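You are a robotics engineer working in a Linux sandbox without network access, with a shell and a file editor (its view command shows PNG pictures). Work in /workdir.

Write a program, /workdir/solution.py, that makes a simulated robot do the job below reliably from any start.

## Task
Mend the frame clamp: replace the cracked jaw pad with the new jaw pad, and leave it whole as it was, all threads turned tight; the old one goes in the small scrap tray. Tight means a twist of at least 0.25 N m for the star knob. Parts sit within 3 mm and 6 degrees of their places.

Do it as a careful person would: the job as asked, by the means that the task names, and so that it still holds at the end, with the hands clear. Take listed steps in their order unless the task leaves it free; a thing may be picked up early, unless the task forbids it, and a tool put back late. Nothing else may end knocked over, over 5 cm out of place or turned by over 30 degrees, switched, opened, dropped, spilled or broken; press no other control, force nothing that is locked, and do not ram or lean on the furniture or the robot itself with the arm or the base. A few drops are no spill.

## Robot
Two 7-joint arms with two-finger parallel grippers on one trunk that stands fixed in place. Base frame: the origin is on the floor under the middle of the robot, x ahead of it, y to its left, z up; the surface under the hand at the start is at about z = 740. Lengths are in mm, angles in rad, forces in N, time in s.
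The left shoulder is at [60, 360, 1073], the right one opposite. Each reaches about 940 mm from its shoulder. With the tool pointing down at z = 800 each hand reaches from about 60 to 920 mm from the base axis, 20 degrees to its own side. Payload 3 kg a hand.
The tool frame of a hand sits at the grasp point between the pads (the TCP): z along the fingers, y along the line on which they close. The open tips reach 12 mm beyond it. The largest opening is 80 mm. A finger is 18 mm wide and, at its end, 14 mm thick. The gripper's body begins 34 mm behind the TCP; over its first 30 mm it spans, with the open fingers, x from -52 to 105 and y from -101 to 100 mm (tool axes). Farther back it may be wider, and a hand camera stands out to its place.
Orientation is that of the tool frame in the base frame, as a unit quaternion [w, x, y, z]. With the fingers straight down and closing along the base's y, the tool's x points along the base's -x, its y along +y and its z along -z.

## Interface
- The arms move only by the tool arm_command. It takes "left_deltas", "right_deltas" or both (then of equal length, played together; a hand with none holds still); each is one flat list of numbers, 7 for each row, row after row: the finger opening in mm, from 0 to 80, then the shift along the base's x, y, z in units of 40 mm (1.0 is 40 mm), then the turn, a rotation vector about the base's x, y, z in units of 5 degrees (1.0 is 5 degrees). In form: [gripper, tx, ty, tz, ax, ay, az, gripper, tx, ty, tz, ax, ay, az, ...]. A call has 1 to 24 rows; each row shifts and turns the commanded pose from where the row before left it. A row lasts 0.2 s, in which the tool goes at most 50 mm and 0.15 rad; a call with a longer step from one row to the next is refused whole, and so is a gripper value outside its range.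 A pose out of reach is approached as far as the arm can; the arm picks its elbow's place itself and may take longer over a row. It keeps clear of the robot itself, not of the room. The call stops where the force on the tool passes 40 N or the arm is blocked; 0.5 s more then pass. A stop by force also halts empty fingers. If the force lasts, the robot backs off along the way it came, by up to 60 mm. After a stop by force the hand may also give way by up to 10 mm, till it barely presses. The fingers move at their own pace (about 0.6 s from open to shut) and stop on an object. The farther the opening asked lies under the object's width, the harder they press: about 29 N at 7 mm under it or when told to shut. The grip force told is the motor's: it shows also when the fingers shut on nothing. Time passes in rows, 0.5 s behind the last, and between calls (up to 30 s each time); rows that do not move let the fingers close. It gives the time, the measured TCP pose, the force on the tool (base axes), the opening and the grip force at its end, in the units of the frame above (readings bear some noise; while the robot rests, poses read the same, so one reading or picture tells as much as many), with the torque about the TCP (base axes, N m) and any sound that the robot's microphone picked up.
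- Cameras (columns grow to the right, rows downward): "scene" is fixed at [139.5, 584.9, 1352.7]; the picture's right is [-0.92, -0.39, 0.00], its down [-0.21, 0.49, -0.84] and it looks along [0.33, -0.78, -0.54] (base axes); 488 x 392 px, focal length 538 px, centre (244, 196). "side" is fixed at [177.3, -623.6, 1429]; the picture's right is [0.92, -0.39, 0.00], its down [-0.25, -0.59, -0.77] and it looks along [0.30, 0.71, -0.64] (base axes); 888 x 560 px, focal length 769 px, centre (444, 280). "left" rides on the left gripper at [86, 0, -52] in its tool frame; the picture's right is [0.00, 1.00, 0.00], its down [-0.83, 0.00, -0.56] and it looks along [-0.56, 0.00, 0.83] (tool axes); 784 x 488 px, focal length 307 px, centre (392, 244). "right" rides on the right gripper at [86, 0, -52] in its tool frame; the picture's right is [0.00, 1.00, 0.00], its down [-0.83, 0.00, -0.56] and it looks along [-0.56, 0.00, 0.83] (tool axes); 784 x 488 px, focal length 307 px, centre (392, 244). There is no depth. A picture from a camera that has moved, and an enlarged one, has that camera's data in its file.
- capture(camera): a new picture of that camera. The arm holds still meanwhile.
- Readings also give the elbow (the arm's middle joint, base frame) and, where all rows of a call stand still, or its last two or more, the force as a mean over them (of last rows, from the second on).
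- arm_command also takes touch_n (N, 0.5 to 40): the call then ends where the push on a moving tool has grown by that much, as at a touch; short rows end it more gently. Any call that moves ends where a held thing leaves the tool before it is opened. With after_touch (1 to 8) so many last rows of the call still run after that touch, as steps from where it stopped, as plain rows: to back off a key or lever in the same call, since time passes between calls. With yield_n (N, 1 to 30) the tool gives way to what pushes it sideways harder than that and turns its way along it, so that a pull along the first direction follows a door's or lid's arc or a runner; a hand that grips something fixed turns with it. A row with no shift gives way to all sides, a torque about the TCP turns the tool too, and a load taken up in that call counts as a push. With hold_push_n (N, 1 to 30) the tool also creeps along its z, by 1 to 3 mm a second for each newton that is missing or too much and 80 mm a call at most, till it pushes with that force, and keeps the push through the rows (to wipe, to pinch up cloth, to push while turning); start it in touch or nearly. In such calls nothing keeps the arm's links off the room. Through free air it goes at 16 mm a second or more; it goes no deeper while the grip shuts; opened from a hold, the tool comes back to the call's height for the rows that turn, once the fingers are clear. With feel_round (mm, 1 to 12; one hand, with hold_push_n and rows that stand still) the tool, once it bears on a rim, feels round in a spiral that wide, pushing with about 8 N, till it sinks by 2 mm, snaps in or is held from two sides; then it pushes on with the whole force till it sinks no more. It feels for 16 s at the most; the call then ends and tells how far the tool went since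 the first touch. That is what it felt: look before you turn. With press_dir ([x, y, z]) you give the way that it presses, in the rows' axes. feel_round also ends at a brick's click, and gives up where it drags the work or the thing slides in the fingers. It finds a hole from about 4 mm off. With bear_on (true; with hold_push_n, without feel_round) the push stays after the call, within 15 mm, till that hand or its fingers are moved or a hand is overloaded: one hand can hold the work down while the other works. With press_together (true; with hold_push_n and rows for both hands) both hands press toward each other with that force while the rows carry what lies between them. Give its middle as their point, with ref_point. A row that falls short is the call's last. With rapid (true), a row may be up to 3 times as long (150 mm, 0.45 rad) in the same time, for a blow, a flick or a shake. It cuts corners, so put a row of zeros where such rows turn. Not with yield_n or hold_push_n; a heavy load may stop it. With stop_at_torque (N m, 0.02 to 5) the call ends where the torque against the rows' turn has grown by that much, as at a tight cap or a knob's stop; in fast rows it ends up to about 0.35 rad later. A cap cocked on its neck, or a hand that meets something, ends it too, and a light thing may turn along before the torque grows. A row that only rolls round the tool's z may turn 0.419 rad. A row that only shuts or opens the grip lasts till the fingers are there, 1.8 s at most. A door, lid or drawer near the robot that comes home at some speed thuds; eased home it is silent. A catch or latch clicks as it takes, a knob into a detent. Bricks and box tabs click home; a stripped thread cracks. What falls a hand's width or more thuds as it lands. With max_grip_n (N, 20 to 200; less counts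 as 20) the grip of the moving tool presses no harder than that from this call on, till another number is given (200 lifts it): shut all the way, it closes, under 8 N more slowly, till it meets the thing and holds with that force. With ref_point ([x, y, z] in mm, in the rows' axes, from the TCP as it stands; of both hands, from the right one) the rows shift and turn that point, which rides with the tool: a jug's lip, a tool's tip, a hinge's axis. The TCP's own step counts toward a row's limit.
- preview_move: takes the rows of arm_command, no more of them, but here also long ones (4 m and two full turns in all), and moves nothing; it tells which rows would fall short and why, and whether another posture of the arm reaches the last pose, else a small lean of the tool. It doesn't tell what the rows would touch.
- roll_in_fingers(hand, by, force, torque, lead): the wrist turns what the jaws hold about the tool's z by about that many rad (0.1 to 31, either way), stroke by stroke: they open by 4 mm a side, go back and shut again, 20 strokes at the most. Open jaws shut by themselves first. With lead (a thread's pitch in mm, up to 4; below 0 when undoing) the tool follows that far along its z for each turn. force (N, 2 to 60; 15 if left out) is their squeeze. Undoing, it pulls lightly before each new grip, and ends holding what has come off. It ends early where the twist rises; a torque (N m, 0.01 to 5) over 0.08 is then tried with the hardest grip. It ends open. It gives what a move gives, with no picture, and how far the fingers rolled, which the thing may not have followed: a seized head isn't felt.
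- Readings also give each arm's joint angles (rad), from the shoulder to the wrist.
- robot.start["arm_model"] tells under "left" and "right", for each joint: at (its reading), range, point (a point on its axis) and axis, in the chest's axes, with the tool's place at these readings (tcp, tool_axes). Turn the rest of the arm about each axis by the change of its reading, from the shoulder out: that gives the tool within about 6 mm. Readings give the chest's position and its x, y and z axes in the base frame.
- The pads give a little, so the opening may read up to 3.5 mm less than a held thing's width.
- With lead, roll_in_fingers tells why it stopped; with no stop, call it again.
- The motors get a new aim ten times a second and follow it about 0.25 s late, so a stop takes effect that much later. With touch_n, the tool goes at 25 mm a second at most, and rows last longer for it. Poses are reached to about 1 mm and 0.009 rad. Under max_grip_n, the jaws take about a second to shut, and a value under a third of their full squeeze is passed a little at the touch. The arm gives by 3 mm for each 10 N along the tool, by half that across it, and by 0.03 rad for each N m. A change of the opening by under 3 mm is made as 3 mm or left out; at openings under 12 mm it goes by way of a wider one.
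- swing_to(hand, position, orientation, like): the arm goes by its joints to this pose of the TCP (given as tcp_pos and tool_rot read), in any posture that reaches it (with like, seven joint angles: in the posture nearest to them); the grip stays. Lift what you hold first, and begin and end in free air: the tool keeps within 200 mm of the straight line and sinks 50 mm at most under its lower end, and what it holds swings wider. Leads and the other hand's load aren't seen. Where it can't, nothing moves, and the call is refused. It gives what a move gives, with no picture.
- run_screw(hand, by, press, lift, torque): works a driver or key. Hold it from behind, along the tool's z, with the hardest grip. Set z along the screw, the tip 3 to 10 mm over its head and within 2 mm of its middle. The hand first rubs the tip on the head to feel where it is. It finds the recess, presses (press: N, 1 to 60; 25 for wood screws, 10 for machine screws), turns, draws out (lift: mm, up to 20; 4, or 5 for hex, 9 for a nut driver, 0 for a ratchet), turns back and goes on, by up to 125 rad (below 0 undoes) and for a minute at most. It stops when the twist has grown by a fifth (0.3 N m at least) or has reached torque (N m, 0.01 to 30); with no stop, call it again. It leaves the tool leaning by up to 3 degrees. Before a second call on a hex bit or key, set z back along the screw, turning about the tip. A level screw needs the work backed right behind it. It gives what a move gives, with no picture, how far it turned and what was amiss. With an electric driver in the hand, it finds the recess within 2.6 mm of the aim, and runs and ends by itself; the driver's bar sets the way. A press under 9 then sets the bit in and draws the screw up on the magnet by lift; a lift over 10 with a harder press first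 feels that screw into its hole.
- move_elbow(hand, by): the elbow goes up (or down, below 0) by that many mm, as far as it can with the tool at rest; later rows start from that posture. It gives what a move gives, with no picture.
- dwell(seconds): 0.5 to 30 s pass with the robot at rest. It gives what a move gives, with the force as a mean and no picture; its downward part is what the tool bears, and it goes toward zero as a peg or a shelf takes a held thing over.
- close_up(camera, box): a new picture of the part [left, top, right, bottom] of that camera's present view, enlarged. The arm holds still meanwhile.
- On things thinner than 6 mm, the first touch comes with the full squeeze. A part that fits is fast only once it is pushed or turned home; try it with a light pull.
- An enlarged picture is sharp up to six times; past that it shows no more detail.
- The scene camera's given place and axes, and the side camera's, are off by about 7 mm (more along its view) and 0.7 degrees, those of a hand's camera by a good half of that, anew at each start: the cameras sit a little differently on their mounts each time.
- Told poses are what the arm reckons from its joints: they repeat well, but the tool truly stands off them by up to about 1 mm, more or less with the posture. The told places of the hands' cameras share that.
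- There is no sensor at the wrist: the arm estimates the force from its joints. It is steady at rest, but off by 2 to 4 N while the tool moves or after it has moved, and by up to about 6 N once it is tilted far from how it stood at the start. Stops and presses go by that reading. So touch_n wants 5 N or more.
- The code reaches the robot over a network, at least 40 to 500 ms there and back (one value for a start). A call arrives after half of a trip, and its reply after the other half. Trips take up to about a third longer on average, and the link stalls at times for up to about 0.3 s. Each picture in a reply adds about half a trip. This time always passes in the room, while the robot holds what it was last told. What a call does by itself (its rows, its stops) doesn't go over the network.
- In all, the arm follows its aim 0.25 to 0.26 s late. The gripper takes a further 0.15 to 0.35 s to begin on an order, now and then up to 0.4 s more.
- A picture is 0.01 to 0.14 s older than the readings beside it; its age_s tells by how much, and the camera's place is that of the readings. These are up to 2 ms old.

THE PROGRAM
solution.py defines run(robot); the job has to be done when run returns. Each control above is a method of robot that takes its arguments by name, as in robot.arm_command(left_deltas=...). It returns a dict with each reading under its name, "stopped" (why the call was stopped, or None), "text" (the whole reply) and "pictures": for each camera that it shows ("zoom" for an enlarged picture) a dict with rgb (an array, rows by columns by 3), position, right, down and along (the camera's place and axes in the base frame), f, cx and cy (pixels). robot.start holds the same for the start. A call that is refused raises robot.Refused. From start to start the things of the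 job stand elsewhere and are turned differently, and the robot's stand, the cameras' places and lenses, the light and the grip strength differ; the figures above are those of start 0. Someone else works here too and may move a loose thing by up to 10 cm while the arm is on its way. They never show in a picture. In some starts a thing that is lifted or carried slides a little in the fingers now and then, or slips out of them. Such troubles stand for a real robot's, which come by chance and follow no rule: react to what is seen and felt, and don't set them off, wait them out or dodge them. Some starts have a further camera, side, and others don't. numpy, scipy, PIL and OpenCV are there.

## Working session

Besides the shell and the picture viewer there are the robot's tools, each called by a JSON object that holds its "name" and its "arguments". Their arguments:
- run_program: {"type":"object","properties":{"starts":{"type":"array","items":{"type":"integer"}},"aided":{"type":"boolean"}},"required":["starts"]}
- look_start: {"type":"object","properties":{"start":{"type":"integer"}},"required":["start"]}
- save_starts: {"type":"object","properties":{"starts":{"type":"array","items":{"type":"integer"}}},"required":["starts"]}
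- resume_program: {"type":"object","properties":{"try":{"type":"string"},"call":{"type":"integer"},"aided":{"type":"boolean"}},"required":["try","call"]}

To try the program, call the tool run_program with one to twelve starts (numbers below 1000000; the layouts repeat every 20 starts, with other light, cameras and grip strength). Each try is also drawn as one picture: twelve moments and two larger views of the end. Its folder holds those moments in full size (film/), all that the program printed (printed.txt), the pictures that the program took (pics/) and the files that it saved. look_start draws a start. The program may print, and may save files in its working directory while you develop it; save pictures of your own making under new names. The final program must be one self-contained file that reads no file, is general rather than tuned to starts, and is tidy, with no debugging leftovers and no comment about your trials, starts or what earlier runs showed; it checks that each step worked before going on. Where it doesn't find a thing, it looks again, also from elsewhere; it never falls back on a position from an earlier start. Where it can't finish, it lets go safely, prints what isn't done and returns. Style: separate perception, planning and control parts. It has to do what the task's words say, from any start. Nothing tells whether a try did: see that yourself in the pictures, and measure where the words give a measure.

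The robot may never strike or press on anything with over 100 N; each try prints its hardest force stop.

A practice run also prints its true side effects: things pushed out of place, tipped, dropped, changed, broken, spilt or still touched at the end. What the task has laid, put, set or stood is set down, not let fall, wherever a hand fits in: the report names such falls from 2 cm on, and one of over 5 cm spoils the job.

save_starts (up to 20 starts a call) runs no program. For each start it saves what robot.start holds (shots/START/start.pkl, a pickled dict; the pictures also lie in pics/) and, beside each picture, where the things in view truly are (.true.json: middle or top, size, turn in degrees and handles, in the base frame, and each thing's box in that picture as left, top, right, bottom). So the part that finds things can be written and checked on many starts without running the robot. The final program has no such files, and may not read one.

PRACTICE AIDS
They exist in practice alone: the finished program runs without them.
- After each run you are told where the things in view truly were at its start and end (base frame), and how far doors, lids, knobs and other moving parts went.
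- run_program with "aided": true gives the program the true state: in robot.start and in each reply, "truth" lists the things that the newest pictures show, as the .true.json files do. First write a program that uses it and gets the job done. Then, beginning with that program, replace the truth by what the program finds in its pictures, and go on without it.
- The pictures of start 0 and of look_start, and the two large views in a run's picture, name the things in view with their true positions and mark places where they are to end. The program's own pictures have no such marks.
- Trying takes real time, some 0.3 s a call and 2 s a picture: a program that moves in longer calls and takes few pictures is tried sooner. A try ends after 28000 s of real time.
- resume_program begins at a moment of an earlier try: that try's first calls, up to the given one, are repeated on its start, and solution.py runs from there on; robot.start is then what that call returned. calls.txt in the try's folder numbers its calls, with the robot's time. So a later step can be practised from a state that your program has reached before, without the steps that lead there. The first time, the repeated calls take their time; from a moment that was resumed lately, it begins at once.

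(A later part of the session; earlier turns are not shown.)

{"name": "run_program", "arguments": {"starts": [59,58], "aided": true}}

```text
start 59: the program ran to its end; ended at 415 s after 266 calls; force stops 0; side effects: none; picture: runs/048_start59/film.png
truly, at the start (base frame, mm): new jaw pad middle [488.0, 169.0, 764.0], turned -56.0 degrees; clamp upper jaw middle [490.0, -17.0, 810.0], turned -90.0 degrees; thrust washer middle [490.0, -31.0, 822.0], turned -90.0 degrees; star knob middle [489.0, -31.0, 839.0], turned -90.0 degrees; cracked jaw pad middle [490.0, 20.0, 784.0], turned -90.0 degrees; clamp scrap top [520.0, -235.0, 753.0], turned -90.0 degrees; green crew t-shirt middle [644.0, 509.0, 797.0], its own corners (two of the hem, then the upper outer ends) [[552.0, 545.0, 746.0], [591.0, 515.0, 745.0], [536.0, 420.0, 754.0], [555.0, 480.0, 745.0]], the middle of its top edge [682.0, 504.0, 841.0], 11% lying open; small scrap tray middle [520.0, -235.0, 763.0], turned -90.0 degrees; shirt basket middle [640.0, 510.0, 762.0], turned 90.0 degrees; frame clamp leaflet middle [775.0, -83.0, 873.0], turned -88.0 degrees; folded green t-shirt middle [674.0, -544.0, 769.0], turned -89.0 degrees; folded green t-shirt middle [691.0, -539.0, 749.0], turned -91.0 degrees; clamp lower jaw middle [490.0, -53.0, 792.0], turned -90.0 degrees
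truly, at the end (base frame, mm): new jaw pad middle [490.0, 20.0, 784.0], turned -90.0 degrees; clamp upper jaw middle [490.0, -17.0, 810.0], turned -91.0 degrees; thrust washer middle [489.0, -31.0, 822.0], turned -91.0 degrees; star knob middle [490.0, -33.0, 839.0], turned -13.0 degrees; cracked jaw pad middle [522.0, -232.0, 768.0], turned -135.0 degrees; clamp scrap top [520.0, -235.0, 753.0], turned -90.0 degrees; green crew t-shirt middle [644.0, 509.0, 797.0], its own corners (two of the hem, then the upper outer ends) [[552.0, 545.0, 746.0], [591.0, 515.0, 745.0], [536.0, 420.0, 754.0], [555.0, 480.0, 745.0]], the middle of its top edge [682.0, 504.0, 841.0], 11% lying open; shirt basket middle [640.0, 510.0, 762.0], turned 90.0 degrees; folded green t-shirt middle [674.0, -544.0, 769.0], turned -89.0 degrees; folded green t-shirt middle [691.0, -539.0, 749.0], turned -91.0 degrees; small scrap tray middle [520.0, -235.0, 763.0], turned -90.0 degrees
The clamp is mended and the cracked pad is in the scrap tray.

start 58: the program ran to its end; ended at 485 s after 268 calls; force stops 0; side effects: none; picture: runs/048_start58/film.png
truly, at the start (base frame, mm): new jaw pad middle [522.0, 157.0, 764.0], turned -134.0 degrees; clamp upper jaw middle [540.0, 33.0, 810.0], turned -90.0 degrees; thrust washer middle [540.0, 19.0, 822.0], turned -90.0 degrees; star knob middle [539.0, 19.0, 839.0], turned -90.0 degrees; cracked jaw pad middle [540.0, 70.0, 784.0], turned -90.0 degrees; clamp scrap top [570.0, -185.0, 753.0], turned -90.0 degrees; small scrap tray middle [570.0, -185.0, 763.0], turned -90.0 degrees; folded green t-shirt middle [724.0, -494.0, 769.0], turned -89.0 degrees; folded green t-shirt middle [741.0, -489.0, 749.0],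 turned -91.0 degrees; clamp lower jaw middle [540.0, -3.0, 792.0], turned -90.0 degrees; frame clamp leaflet middle [791.0, 51.0, 873.0], turned -91.0 degrees; frame clamp kit board middle [495.0, 20.0, 751.0], turned -90.0 degrees
truly, at the end (base frame, mm): new jaw pad middle [540.0, 70.0, 784.0], turned -90.0 degrees; clamp upper jaw middle [539.0, 33.0, 810.0], turned -90.0 degrees; thrust washer middle [540.0, 19.0, 822.0], turned -15.0 degrees; star knob middle [540.0, 18.0, 839.0], turned -5.0 degrees; cracked jaw pad middle [572.0, -184.0, 768.0], turned -135.0 degrees; clamp scrap top [570.0, -185.0, 753.0], turned -90.0 degrees; green crew t-shirt middle [694.0, 559.0, 797.0], its own corners (two of the hem, then the upper outer ends) [[603.0, 595.0, 746.0], [642.0, 565.0, 745.0], [587.0, 470.0, 754.0], [605.0, 530.0, 745.0]], the middle of its top edge [732.0, 554.0, 841.0], 11% lying open
The clamp is mended and the cracked pad is in the scrap tray.
```

```bash
cd /workdir && for s in 59 58; do echo == $s; grep -B5 capture runs/047_start$s/calls.txt | sed 's/ s arm_command/a/; s/ s close_up/z/; s/ s capture/C/' | tr '\n' ',' | sed 's/,--,/\n/g'; echo; done; cat > solution.py <<'EOF'
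def run(robot):
    r=robot.start
    print(r['time_s'],r['stopped'],r['left_tcp_pos'],r['left_tool_rot'],r['left_force'],r['left_grip_width'])
    print([l for l in r['text'].split('\n') if not l.startswith(('left','right','chest'))])
EOF
```

```text
== 59
4 6.1z,5 7.7a,6 7.8z,7 9.8a,8 11.2a,9 11.3C,10 16.9a,11 17.0C
14 24.3a,15 24.3z,16 26.9a,17 27.0z,18 33.7a,19 33.8C,20 34.0z,21 35.5a,22 35.6C
98 157.7a,99 159.6a,100 160.5a,101 162.1a,102 166.0a,103 166.1C
117 193.9a,118 195.2a,119 196.4a,120 197.8a,121 201.1a,122 201.2C
241 400.1a,242 401.2a,243 402.4a,244 403.7a,245 406.1a,246 406.2C,
== 58
4 6.3z,5 7.8a,6 8.0z,7 9.8a,8 11.5a,9 11.7C,10 17.6a,11 17.8C
14 26.0a,15 26.2z,16 29.1a,17 29.4z,18 36.6a,19 36.9C,20 37.3z,21 39.2a,22 39.4C
156 277.0a,157 278.7a,158 279.8a,159 281.6a,160 285.2a,161 285.5C,
```

{"name": "resume_program", "arguments": {"try": "047_start59", "call": 99}}

```text
start 59: the program ran to its end; ended at 160 s after 0 calls; force stops 0; side effects: none; picture: runs/049_start59/film.png
truly, at the start (base frame, mm): new jaw pad middle [488.0, 169.0, 764.0], turned -56.0 degrees; clamp upper jaw middle [490.0, -17.0, 810.0], turned -90.0 degrees; thrust washer middle [490.0, -31.0, 822.0], turned -90.0 degrees; star knob middle [489.0, -31.0, 839.0], turned -90.0 degrees; cracked jaw pad middle [490.0, 20.0, 784.0], turned -90.0 degrees; clamp scrap top [520.0, -235.0, 753.0], turned -90.0 degrees; green crew t-shirt middle [644.0, 509.0, 797.0], its own corners (two of the hem, then the upper outer ends) [[552.0, 545.0, 746.0], [591.0, 515.0, 745.0], [536.0, 420.0, 754.0], [555.0, 480.0, 745.0]], the middle of its top edge [682.0, 504.0, 841.0], 11% lying open; small scrap tray middle [520.0, -235.0, 763.0], turned -90.0 degrees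; shirt basket middle [640.0, 510.0, 762.0], turned 90.0 degrees; frame clamp leaflet middle [775.0, -83.0, 873.0], turned -88.0 degrees; folded green t-shirt middle [674.0, -544.0, 769.0], turned -89.0 degrees; folded green t-shirt middle [691.0, -539.0, 749.0], turned -91.0 degrees; clamp lower jaw middle [490.0, -53.0, 792.0], turned -90.0 degrees
truly, at the end (base frame, mm): new jaw pad middle [488.0, 169.0, 764.0], turned -56.0 degrees; clamp upper jaw middle [491.0, -17.0, 810.0], turned -90.0 degrees; thrust washer middle [410.0, -47.0, 752.0], turned -73.0 degrees; star knob middle [419.0, -152.0, 763.0], turned -108.0 degrees; cracked jaw pad middle [490.0, 19.0, 784.0], turned -90.0 degrees; clamp scrap top [520.0, -235.0, 753.0], turned -90.0 degrees; frame clamp kit board middle [445.0, -30.0, 751.0], turned -90.0 degrees; clamp lower jaw middle [491.0, -53.0, 792.0], turned -89.0 degrees; small scrap tray middle [520.0, -235.0, 763.0], turned -90.0 degrees; frame clamp leaflet middle [775.0, -83.0, 873.0], turned -88.0 degrees; folded green t-shirt middle [674.0, -544.0, 769.0], turned -89.0 degrees; folded green t-shirt middle [691.0, -539.0, 749.0], turned -91.0 degrees
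159.6 stopped in row 6 (left hand): the held thing left the tool; the commanded pose is now the measured one [375.6, -31.3, 814.5] [-0.003, 0.708, 0.706, -0.001] [0.3, -0.2, 1.6] 19.8
['time_s: 159.6', 'stopped in row 6 (left hand): the held thing left the tool; the commanded pose is now the measured one']
```

{"name": "resume_program", "arguments": {"try": "047_start59", "call": 118}}

```text
start 59: the program ran to its end; ended at 197 s after 0 calls; force stops 0; side effects: clamp upper is still touched; picture: runs/050_start59/film.png
truly, at the start (base frame, mm): new jaw pad middle [488.0, 169.0, 764.0], turned -56.0 degrees; clamp upper jaw middle [490.0, -17.0, 810.0], turned -90.0 degrees; thrust washer middle [490.0, -31.0, 822.0], turned -90.0 degrees; star knob middle [489.0, -31.0, 839.0], turned -90.0 degrees; cracked jaw pad middle [490.0, 20.0, 784.0], turned -90.0 degrees; clamp scrap top [520.0, -235.0, 753.0], turned -90.0 degrees; green crew t-shirt middle [644.0, 509.0, 797.0], its own corners (two of the hem, then the upper outer ends) [[552.0, 545.0, 746.0], [591.0, 515.0, 745.0], [536.0, 420.0, 754.0], [555.0, 480.0, 745.0]], the middle of its top edge [682.0, 504.0, 841.0], 11% lying open; small scrap tray middle [520.0, -235.0, 763.0], turned -90.0 degrees; shirt basket middle [640.0, 510.0, 762.0], turned 90.0 degrees; frame clamp leaflet middle [775.0, -83.0, 873.0], turned -88.0 degrees; folded green t-shirt middle [674.0, -544.0, 769.0], turned -89.0 degrees; folded green t-shirt middle [691.0, -539.0, 749.0], turned -91.0 degrees; clamp lower jaw middle [490.0, -53.0, 792.0], turned -90.0 degrees
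truly, at the end (base frame, mm): new jaw pad middle [488.0, 169.0, 764.0], turned -56.0 degrees; clamp upper jaw middle [340.0, -30.0, 801.0], turned -90.0 degrees; thrust washer middle [410.0, -47.0, 752.0], turned -73.0 degrees; star knob middle [419.0, -152.0, 763.0], turned -108.0 degrees; cracked jaw pad middle [490.0, 19.0, 784.0], turned -90.0 degrees; clamp scrap top [520.0, -235.0, 753.0], turned -90.0 degrees; frame clamp kit board middle [445.0, -30.0, 751.0], turned -90.0 degrees; clamp lower jaw middle [491.0, -53.0, 792.0], turned -89.0 degrees; small scrap tray middle [520.0, -235.0, 763.0], turned -90.0 degrees; folded green t-shirt middle [674.0, -544.0, 769.0], turned -89.0 degrees; frame clamp leaflet middle [775.0, -83.0, 873.0], turned -88.0 degrees; folded green t-shirt middle [691.0, -539.0, 749.0], turned -91.0 degrees
196.6 None [339.5, -29.6, 805.7] [-0.013, 0.707, 0.707, 0.014] [0.2, -0.4, -0.2] 43.8
['time_s: 196.6']
```

{"name": "resume_program", "arguments": {"try": "047_start58", "call": 157}}

```text
start 58: the program ran to its end; ended at 279 s after 0 calls; force stops 0; side effects: none; picture: runs/051_start58/film.png
truly, at the start (base frame, mm): new jaw pad middle [522.0, 157.0, 764.0], turned -134.0 degrees; clamp upper jaw middle [540.0, 33.0, 810.0], turned -90.0 degrees; thrust washer middle [540.0, 19.0, 822.0], turned -90.0 degrees; star knob middle [539.0, 19.0, 839.0], turned -90.0 degrees; cracked jaw pad middle [540.0, 70.0, 784.0], turned -90.0 degrees; clamp scrap top [570.0, -185.0, 753.0], turned -90.0 degrees; small scrap tray middle [570.0, -185.0, 763.0], turned -90.0 degrees; folded green t-shirt middle [724.0, -494.0, 769.0], turned -89.0 degrees; folded green t-shirt middle [741.0, -489.0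, 749.0], turned -91.0 degrees; clamp lower jaw middle [540.0, -3.0, 792.0], turned -90.0 degrees; frame clamp leaflet middle [791.0, 51.0, 873.0], turned -91.0 degrees; frame clamp kit board middle [495.0, 20.0, 751.0], turned -90.0 degrees
truly, at the end (base frame, mm): new jaw pad middle [540.0, 70.0, 784.0], turned -90.0 degrees; clamp upper jaw middle [369.0, -121.0, 758.0], turned -90.0 degrees; thrust washer middle [411.0, 17.0, 752.0], turned -97.0 degrees; star knob middle [469.0, -103.0, 763.0], turned -108.0 degrees; cracked jaw pad middle [572.0, -184.0, 768.0], turned -135.0 degrees; clamp scrap top [570.0, -185.0, 753.0], turned -90.0 degrees; frame clamp kit board middle [495.0, 20.0, 751.0], turned -90.0 degrees; clamp lower jaw middle [540.0, -3.0, 792.0], turned -90.0 degrees; small scrap tray middle [570.0, -185.0, 763.0], turned -90.0 degrees; frame clamp leaflet middle [791.0, 51.0, 873.0], turned -91.0 degrees
278.7 stopped in row 4 (left hand): the held thing left the tool; the commanded pose is now the measured one [401.7, -92.9, 875.2] [-0.002, 0.706, 0.708, -0.002] [0.7, -0.7, 1.2] 33.6
['time_s: 278.7', 'stopped in row 4 (left hand): the held thing left the tool; the commanded pose is now the measured one']
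```

```bash
cd /workdir && sed -n '88,122p;225,246p' runs/047_start59/calls.txt | sed 's/ s arm_command/a/; s/ s close_up/z/; s/ s capture/C/' | tr '\n' ','; echo; sed -n '146,161p' runs/047_start58/calls.txt | sed 's/ s arm_command/a/; s/ s close_up/z/; s/ s capture/C/' | tr '\n' ','; echo; ls runs/047_start59/pics/*.png | xargs -n1 basename | tr '\n' ' '
```

```text
88 144.4a,89 145.6a,90 146.8a,91 146.8z,92 148.8a,93 148.8z,94 150.2a,95 154.0a,96 155.2a,97 155.2z,98 157.7a,99 159.6a,100 160.5a,101 162.1a,102 166.0a,103 166.1C,104 166.3z,105 169.7a,106 169.8z,107 173.0a,108 173.1z,109 176.4a,110 176.5z,111 184.3a,112 184.4z,113 185.6a,114 189.4a,115 190.6a,116 190.6z,117 193.9a,118 195.2a,119 196.4a,120 197.8a,121 201.1a,122 201.2C,225 372.3a,226 376.1a,227 377.2a,228 377.3z,229 380.5a,230 383.4a,231 383.5z,232 385.0a,233 388.3a,234 389.4a,235 390.6a,236 390.7z,237 393.9a,238 393.9z,239 395.1a,240 398.9a,241 400.1a,242 401.2a,243 402.4a,244 403.7a,245 406.1a,246 406.2C,
146 261.9a,147 263.3a,148 264.6a,149 264.9z,150 267.8a,151 268.1z,152 269.4a,153 273.3a,154 274.7a,155 274.9z,156 277.0a,157 278.7a,158 279.8a,159 281.6a,160 285.2a,161 285.5C,
000_left.png 000_right.png 000_scene.png 000_side.png 005_zoom.png 007_zoom.png 011_left.png 014_left.png 016_zoom.png 019_zoom.png 021_zoom.png 024_left.png 025_zoom.png 027_left.png 028_zoom.png 032_zoom.png 041_zoom.png 049_zoom.png 056_zoom.png 064_zoom.png 072_zoom.png 079_zoom.png 087_zoom.png 094_zoom.png 100_zoom.png 103_zoom.png 107_zoom.png 113_zoom.png 115_zoom.png 120_zoom.png 127_left.png 128_zoom.png 130_zoom.png 132_zoom.png 135_zoom.png 137_zoom.png 142_zoom.png 149_left.png 150_zoom.png 152_zoom.png 154_zoom.png 156_zoom.png 159_zoom.png 163_zoom.png 166_zoom.png 172_zoom.png 174_zoom.png 179_zoom.png 182_zoom.png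 184_zoom.png 189_zoom.png 192_zoom.png 196_zoom.png 199_zoom.png 205_zoom.png 207_zoom.png 211_zoom.png 215_zoom.png 220_zoom.png 222_zoom.png 226_zoom.png 230_zoom.png 232_zoom.png 237_zoom.png 239_zoom.png 244_zoom.png 247_zoom.png 249_zoom.png 255_zoom.png 258_zoom.png 260_zoom.png 264_zoom.png 267_zoom.png 273_zoom.png 275_zoom.png 284_left.png 285_zoom.png 287_zoom.png 289_zoom.png 291_zoom.png 293_zoom.png 298_zoom.png 301_zoom.png 306_zoom.png 308_zoom.png 312_zoom.png 316_zoom.png 318_zoom.png 324_zoom.png 326_zoom.png 330_zoom.png 333_zoom.png 336_zoom.png 341_zoom.png 343_zoom.png 347_zoom.png 350_zoom.png 352_zoom.png 363_zoom.png 369_zoom.png 376_zoom.png 382_zoom.png 388_zoom.png 395_zoom.png 402_zoom.png 410_zoom.png 416_zoom.png 424_zoom.png 426_zoom.png 427_zoom.png 
```

```bash
cd /workdir && cat solution.py | head -40 && ls && cat build.sh && ls runs 2>/dev/null | tail -20
```

```text
def run(robot):
    r=robot.start
    print(r['time_s'],r['stopped'],r['left_tcp_pos'],r['left_tool_rot'],r['left_force'],r['left_grip_width'])
    print([l for l in r['text'].split('\n') if not l.startswith(('left','right','chest'))])
P1.pkl
P2.pkl
ba.py
build.sh
chaos.py
dbg0.py
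dev.py
devhook.py
ed.py
exp1.py
exp2.py
lib0.py
lst.py
mm.py
mont.py
old
pics
runs
shapes_p.py
shots
sm.sh
solution.py
src
start0
summ.py
t1.py
t2.py
t3.py
t4.py
t5.py
t6.py
t7.py
t8.py
v
x_collect.py
#!/bin/bash
cd /workdir; cat src/[a-z]_*.py > solution.py
[ "$1" = dev ] && cat devhook.py $2 >> solution.py
python3 -c "import solution" && wc -l solution.py
045_start47
046_start39
046_start47
047_start52
047_start53
047_start54
047_start55
047_start56
047_start57
047_start58
047_start59
047_start60
047_start61
047_start62
047_start63
048_start58
048_start59
049_start59
050_start59
051_start58
```

```bash
cd /workdir && cp solution.py /tmp/diag.py; sed -n 100,135p runs/047_start59/calls.txt | cut -c1-260; cat runs/047_start59/printed.txt | head -60
```

```text
100 160.5 s arm_command
101 162.1 s arm_command
102 166.0 s arm_command
103 166.1 s capture
104 166.3 s close_up
105 169.7 s arm_command
106 169.8 s close_up
107 173.0 s arm_command
108 173.1 s close_up
109 176.4 s arm_command
110 176.5 s close_up
111 184.3 s arm_command
112 184.4 s close_up
113 185.6 s arm_command
114 189.4 s arm_command
115 190.6 s arm_command
116 190.6 s close_up
117 193.9 s arm_command
118 195.2 s arm_command
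119 196.4 s arm_command
120 197.8 s arm_command
121 201.1 s arm_command
122 201.2 s capture
123 201.4 s close_up
124 204.8 s arm_command
125 204.9 s close_up
126 208.2 s arm_command
127 208.2 s close_up
128 211.5 s arm_command
129 211.5 s close_up
130 233.8 s arm_command
131 233.8 s close_up
132 234.8 s arm_command
133 238.6 s arm_command
134 239.7 s arm_command
135 239.8 s close_up
Trying again: the left hand was stopped on its way.
Trying again: the left hand was stopped on its way.
Trying again: the fingers did not get the thrust washer.
The clamp is mended and the cracked pad is in the scrap tray.
```

{"name": "resume_program", "arguments": {"try": "047_start59", "call": 117}}

```text
start 59: the program ran to its end; ended at 194 s after 0 calls; force stops 0; side effects: clamp upper is still touched; picture: runs/052_start59/film.png
truly, at the start (base frame, mm): new jaw pad middle [488.0, 169.0, 764.0], turned -56.0 degrees; clamp upper jaw middle [490.0, -17.0, 810.0], turned -90.0 degrees; thrust washer middle [490.0, -31.0, 822.0], turned -90.0 degrees; star knob middle [489.0, -31.0, 839.0], turned -90.0 degrees; cracked jaw pad middle [490.0, 20.0, 784.0], turned -90.0 degrees; clamp scrap top [520.0, -235.0, 753.0], turned -90.0 degrees; green crew t-shirt middle [644.0, 509.0, 797.0], its own corners (two of the hem, then the upper outer ends) [[552.0, 545.0, 746.0], [591.0, 515.0, 745.0], [536.0, 420.0, 754.0], [555.0, 480.0, 745.0]], the middle of its top edge [682.0, 504.0, 841.0], 11% lying open; small scrap tray middle [520.0, -235.0, 763.0], turned -90.0 degrees; shirt basket middle [640.0, 510.0, 762.0], turned 90.0 degrees; frame clamp leaflet middle [775.0, -83.0, 873.0], turned -88.0 degrees; folded green t-shirt middle [674.0, -544.0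, 769.0], turned -89.0 degrees; folded green t-shirt middle [691.0, -539.0, 749.0], turned -91.0 degrees; clamp lower jaw middle [490.0, -53.0, 792.0], turned -90.0 degrees
truly, at the end (base frame, mm): new jaw pad middle [488.0, 169.0, 764.0], turned -56.0 degrees; clamp upper jaw middle [490.0, -17.0, 872.0], turned -90.0 degrees; thrust washer middle [410.0, -47.0, 752.0], turned -73.0 degrees; star knob middle [419.0, -152.0, 763.0], turned -108.0 degrees; cracked jaw pad middle [490.0, 19.0, 784.0], turned -90.0 degrees; clamp scrap top [520.0, -235.0, 753.0], turned -90.0 degrees; clamp lower jaw middle [491.0, -53.0, 792.0], turned -89.0 degrees; frame clamp kit board middle [445.0, -30.0, 751.0], turned -90.0 degrees; small scrap tray middle [520.0, -235.0, 763.0], turned -90.0 degrees; frame clamp leaflet middle [775.0, -83.0, 873.0], turned -88.0 degrees; folded green t-shirt middle [674.0, -544.0, 769.0], turned -89.0 degrees; folded green t-shirt middle [691.0, -539.0, 749.0], turned -91.0 degrees
193.9 None [490.1, -15.7, 877.4] [0.001, 0.705, 0.709, 0.002] [0.3, -0.3, -1.0] 43.8
['time_s: 193.9']
```

{"name": "resume_program", "arguments": {"try": "047_start59", "call": 119}}

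```text
start 59: the program ran to its end; ended at 196 s after 0 calls; force stops 0; side effects: none; picture: runs/053_start59/film.png
truly, at the start (base frame, mm): new jaw pad middle [488.0, 169.0, 764.0], turned -56.0 degrees; clamp upper jaw middle [490.0, -17.0, 810.0], turned -90.0 degrees; thrust washer middle [490.0, -31.0, 822.0], turned -90.0 degrees; star knob middle [489.0, -31.0, 839.0], turned -90.0 degrees; cracked jaw pad middle [490.0, 20.0, 784.0], turned -90.0 degrees; clamp scrap top [520.0, -235.0, 753.0], turned -90.0 degrees; green crew t-shirt middle [644.0, 509.0, 797.0], its own corners (two of the hem, then the upper outer ends) [[552.0, 545.0, 746.0], [591.0, 515.0, 745.0], [536.0, 420.0, 754.0], [555.0, 480.0, 745.0]], the middle of its top edge [682.0, 504.0, 841.0], 11% lying open; small scrap tray middle [520.0, -235.0, 763.0], turned -90.0 degrees; shirt basket middle [640.0, 510.0, 762.0], turned 90.0 degrees; frame clamp leaflet middle [775.0, -83.0, 873.0], turned -88.0 degrees; folded green t-shirt middle [674.0, -544.0, 769.0], turned -89.0 degrees; folded green t-shirt middle [691.0, -539.0, 749.0], turned -91.0 degrees; clamp lower jaw middle [490.0, -53.0, 792.0], turned -90.0 degrees
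truly, at the end (base frame, mm): new jaw pad middle [488.0, 169.0, 764.0], turned -56.0 degrees; clamp upper jaw middle [408.0, -25.0, 763.0], turned -91.0 degrees; thrust washer middle [414.0, -47.0, 752.0], turned -73.0 degrees; star knob middle [419.0, -152.0, 763.0], turned -108.0 degrees; cracked jaw pad middle [490.0, 19.0, 784.0], turned -90.0 degrees; clamp scrap top [520.0, -235.0, 753.0], turned -90.0 degrees; frame clamp kit board middle [445.0, -30.0, 751.0], turned -90.0 degrees; clamp lower jaw middle [491.0, -53.0, 792.0], turned -89.0 degrees; small scrap tray middle [520.0, -235.0, 763.0], turned -90.0 degrees; frame clamp leaflet middle [775.0, -83.0, 873.0], turned -88.0 degrees; folded green t-shirt middle [674.0, -544.0, 769.0], turned -89.0 degrees; folded green t-shirt middle [691.0, -539.0, 749.0], turned -91.0 degrees
196.4 None [355.5, -27.9, 877.7] [-0.01, 0.708, 0.706, 0.012] [-0.1, 1.2, -0.2] 44.0
['time_s: 196.4']
```

```bash
cd /workdir && cat src/g_control.py
```

```text
# =============================================================== control

TOUCH = 7.0
HIGH = 1090.0


class Mishap(Exception):
    """A step did not go as planned; it can be tried again after a new look."""


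class Hand:
    """One arm with its gripper and camera.

    Poses are those of the tool as the camera's told place implies them.
    `aim` is the pose last asked for, from which the next row starts, and
    `order` is the opening that the rows ask for.
    """

    def __init__(self, robot, side):
        self.robot, self.side = robot, side
        self.reach = Reach(side)
        self.camera, self.calibrated = Camera(), False
        self.offset, self.looks = np.zeros(3), 0
        self.read(robot.start)
        self.easy_joints = self.joints
        self.aim, self.doubt = self.pose.copy(), 1.0
        self.order = min(self.opening, 80.0)

    def call(self, control, **arguments):
        try:
            return getattr(self.robot, control)(**arguments)
        except self.robot.Refused as refusal:
            raise Mishap(f"the robot refused {control} ({refusal})") from refusal

    def read(self, reply):
        w, x, y, z = reply[f"{self.side}_tool_rot"]
        self.pose = shift(*(np.array(reply[f"{self.side}_tcp_pos"]) - self.offset))
        self.pose[:3, :3] = Rotation.from_quat([x, y, z, w]).as_matrix()
        self.force = np.array(reply[f"{self.side}_force"])
        self.torque = np.array(reply[f"{self.side}_torque"])
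        self.opening = reply[f"{self.side}_grip_width"]
        self.joints = [float(angle) for angle in reply[f"{self.side}_joint angles"]]

    def elbow_has_strayed(self):
        return abs(self.joints[2] - self.easy_joints[2]) > 1.1

    def swing_elbow_back(self):
        """Brings the arm back to its easy posture, with the tool ending where it is."""
        x, y, z, w = Rotation.from_matrix(self.aim[:3, :3]).as_quat().tolist()
        self.read(self.call("swing_to", hand=self.side, orientation=[w, x, y, z],
                            position=(self.aim[:3, 3] + self.offset).tolist(),
                            like=self.easy_joints))
        self.aim, self.doubt = self.pose.copy(), 0.3

    def follow(self, poses, **stops):
        """Runs the tool through poses, one row each. Tells whether it got to the end."""
        for first in range(0, len(poses), 24):
            path, rows = [self.aim, *poses[first:first + 24]], []
            for before, after in zip(path, path[1:]):
                rows += [min(self.order, 80.0), *((after - before)[:3, 3] / 40),
                         *(np.degrees(rotation_vector(after @ inverse(before))) / 5)]
            deltas = {f"{self.side}_deltas": [float(value) for value in rows]}
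            reply = self.call("arm_command", **deltas, **stops)
            self.read(reply)
            self.aim = path[-1].copy()
            if reply["stopped"]:
                self.aim, self.doubt = self.pose.copy(), 0.3
                return False
        return True

    def move(self, *waypoints, step=45.0, **stops):
        """Goes straight from each waypoint to the next. Tells whether it got to the end."""
        corners = [self.aim, *waypoints]
        return self.follow([pose for start, end in zip(corners, corners[1:])
                            for pose in self.reach.between(start, end, step)], **stops)

    def go(self, *waypoints, step=45.0):
        """Moves through free air, and learns from the arrival where the rows start from."""
        if not self.move(*waypoints, step=step):
            raise Mishap(f"the {self.side} hand was stopped on its way")
        error = self.pose[:3, 3] - self.aim[:3, 3]
        if np.linalg.norm(error) > 4 or twist_between(self.pose, self.aim) > 3:
            self.aim, self.doubt = self.pose.copy(), 0.3
            raise Mishap(f"the {self.side} hand fell short of its aim")
        self.doubt += 0.01
        gain = self.doubt / (self.doubt + 0.11)
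        twist = rotation_vector(inverse(self.aim) @ self.pose)
        self.aim = shift(*gain * error) @ self.aim @ rotation(gain * twist)
        self.doubt *= 1 - gain

    def go_high(self, tool):
        """Goes to a pose by way of a height at which nothing is in the way."""
        corners = at_height(self.aim, max(self.aim[2, 3], HIGH - 140)), at_height(tool, HIGH)
        self.go(*map(self.reach.drawn_in, corners), tool)

    def stow(self):
        self.go_high(shift(400, 500 * self.reach.sign, HIGH) @ DOWN)

    def lower(self, tool, slow_from, beyond=6.0):
        """Feels its way down to a pose and a little past it. Gives how far above it it ended."""
        near = backed_off(tool, min(slow_from, self.aim[2, 3] - tool[2, 3]))
        self.follow(self.reach.between(self.aim, near, 5.0)
                    + self.reach.between(near, shift(z=-beyond) @ tool, 1.8), touch_n=TOUCH)
        return self.pose[2, 3] - tool[2, 3]

    def set_fingers(self, opening):
        self.order = float(np.clip(opening, 0, 80))
        self.follow([self.aim])

    def look(self, points=None, margin=12.0):
        """Takes a picture, enlarged to these points of the base frame if any are given."""
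        if points is None:
            picture = self.call("capture", camera=self.side)["pictures"][self.side]
        else:
            eye = self.pose @ MOUNT @ self.camera.correction
            box = frame_box(apply(inverse(eye), points), margin)
            picture = self.call("close_up", camera=self.side, box=box)["pictures"]["zoom"]
        view = View(picture, self.camera, self.opening)
        self.looks += 1
        change = (self.pose[:3, 3] - view.tool[:3, 3]) / min(self.looks, 12)
        self.offset += change
        self.aim = shift(*-change) @ self.aim
        self.pose = shift(*-change) @ self.pose
        return view
```

```bash
cd /workdir && ls runs/047_start59 runs/048_start59 | head -30; cat runs/048_start59/printed.txt | head -60; sed -n 135,260p runs/047_start59/calls.txt | awk '{printf "%s %s %s; ", $1,$2,$4}'
```

```text
runs/047_start59:
calls.txt
film
film.png
pics
printed.txt
solution.py

runs/048_start59:
calls.txt
film
film.png
log.txt
o009.jpg
o011.jpg
o012.jpg
o013.jpg
o014.jpg
o015.jpg
o016.jpg
o017.jpg
o018.jpg
o019.jpg
o020.jpg
o021.jpg
o023.jpg
o024.jpg
o025.jpg
o026.jpg
o027.jpg
The clamp is mended and the cracked pad is in the scrap tray.

135 239.8 close_up; 136 242.0 arm_command; 137 245.1 arm_command; 138 245.1 close_up; 139 246.4 arm_command; 140 249.9 arm_command; 141 251.1 arm_command; 142 252.2 arm_command; 143 252.3 close_up; 144 255.1 arm_command; 145 255.2 close_up; 146 256.1 arm_command; 147 259.9 arm_command; 148 261.0 arm_command; 149 261.1 close_up; 150 262.9 arm_command; 151 264.8 arm_command; 152 264.8 close_up; 153 266.7 arm_command; 154 266.8 close_up; 155 267.8 arm_command; 156 270.9 arm_command; 157 272.1 arm_command; 158 273.3 arm_command; 159 273.3 close_up; 160 276.1 arm_command; 161 276.1 close_up; 162 277.2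 arm_command; 163 280.9 arm_command; 164 282.1 arm_command; 165 282.1 close_up; 166 284.4 arm_command; 167 287.9 arm_command; 168 287.9 close_up; 169 289.5 arm_command; 170 292.9 arm_command; 171 294.3 arm_command; 172 295.5 arm_command; 173 295.5 close_up; 174 298.4 arm_command; 175 298.4 close_up; 176 300.7 arm_command; 177 304.4 arm_command; 178 305.8 arm_command; 179 305.9 close_up; 180 307.7 arm_command; 181 309.6 arm_command; 182 309.7 close_up; 183 311.2 arm_command; 184 314.5 arm_command; 185 315.7 arm_command; 186 316.8 arm_command; 187 316.9 close_up; 188 318.9 arm_command; 189 318.9 close_up; 190 319.9 arm_command; 191 323.7 arm_command; 192 325.0 arm_command; 193 325.1 close_up; 194 326.9 arm_command; 195 329.8 arm_command; 196 329.8 close_up; 197 331.7 arm_command; 198 331.8 close_up; 199 332.9 arm_command; 200 335.9 arm_command; 201 336.9 arm_command; 202 338.1 arm_command; 203 338.1 close_up; 204 339.7 arm_command; 205 339.8 close_up; 206 340.7 arm_command; 207 344.5 arm_command; 208 345.7 arm_command; 209 345.7 close_up; 210 347.6 arm_command; 211 349.4 arm_command; 212 349.4 close_up; 213 350.9 arm_command; 214 351.0 close_up; 215 352.1 arm_command; 216 357.4 arm_command; 217 358.7 arm_command; 218 359.8 arm_command; 219 361.0 arm_command; 220 361.1 close_up; 221 364.3 arm_command; 222 364.4 close_up; 223 371.1 arm_command; 224 371.2 close_up; 225 372.3 arm_command; 226 376.1 arm_command; 227 377.2 arm_command; 228 377.3 close_up; 229 380.5 arm_command; 230 383.4 arm_command; 231 383.5 close_up; 232 385.0 arm_command; 233 388.3 arm_command; 234 389.4 arm_command; 235 390.6 arm_command; 236 390.7 close_up; 237 393.9 arm_command; 238 393.9 close_up; 239 395.1 arm_command; 240 398.9 arm_command; 241 400.1 arm_command; 242 401.2 arm_command; 243 402.4 arm_command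; 244 403.7 arm_command; 245 406.1 arm_command; 246 406.2 capture; 247 406.3 close_up; 248 409.8 arm_command; 249 409.9 close_up; 250 413.2 arm_command; 251 413.3 close_up; 252 416.5 arm_command; 253 416.6 close_up; 254 425.5 arm_command; 255 425.5 close_up; 256 426.7 arm_command; 257 430.5 arm_command; 258 431.6 arm_command; 259 431.7 close_up; 260 433.5 arm_command; 
```

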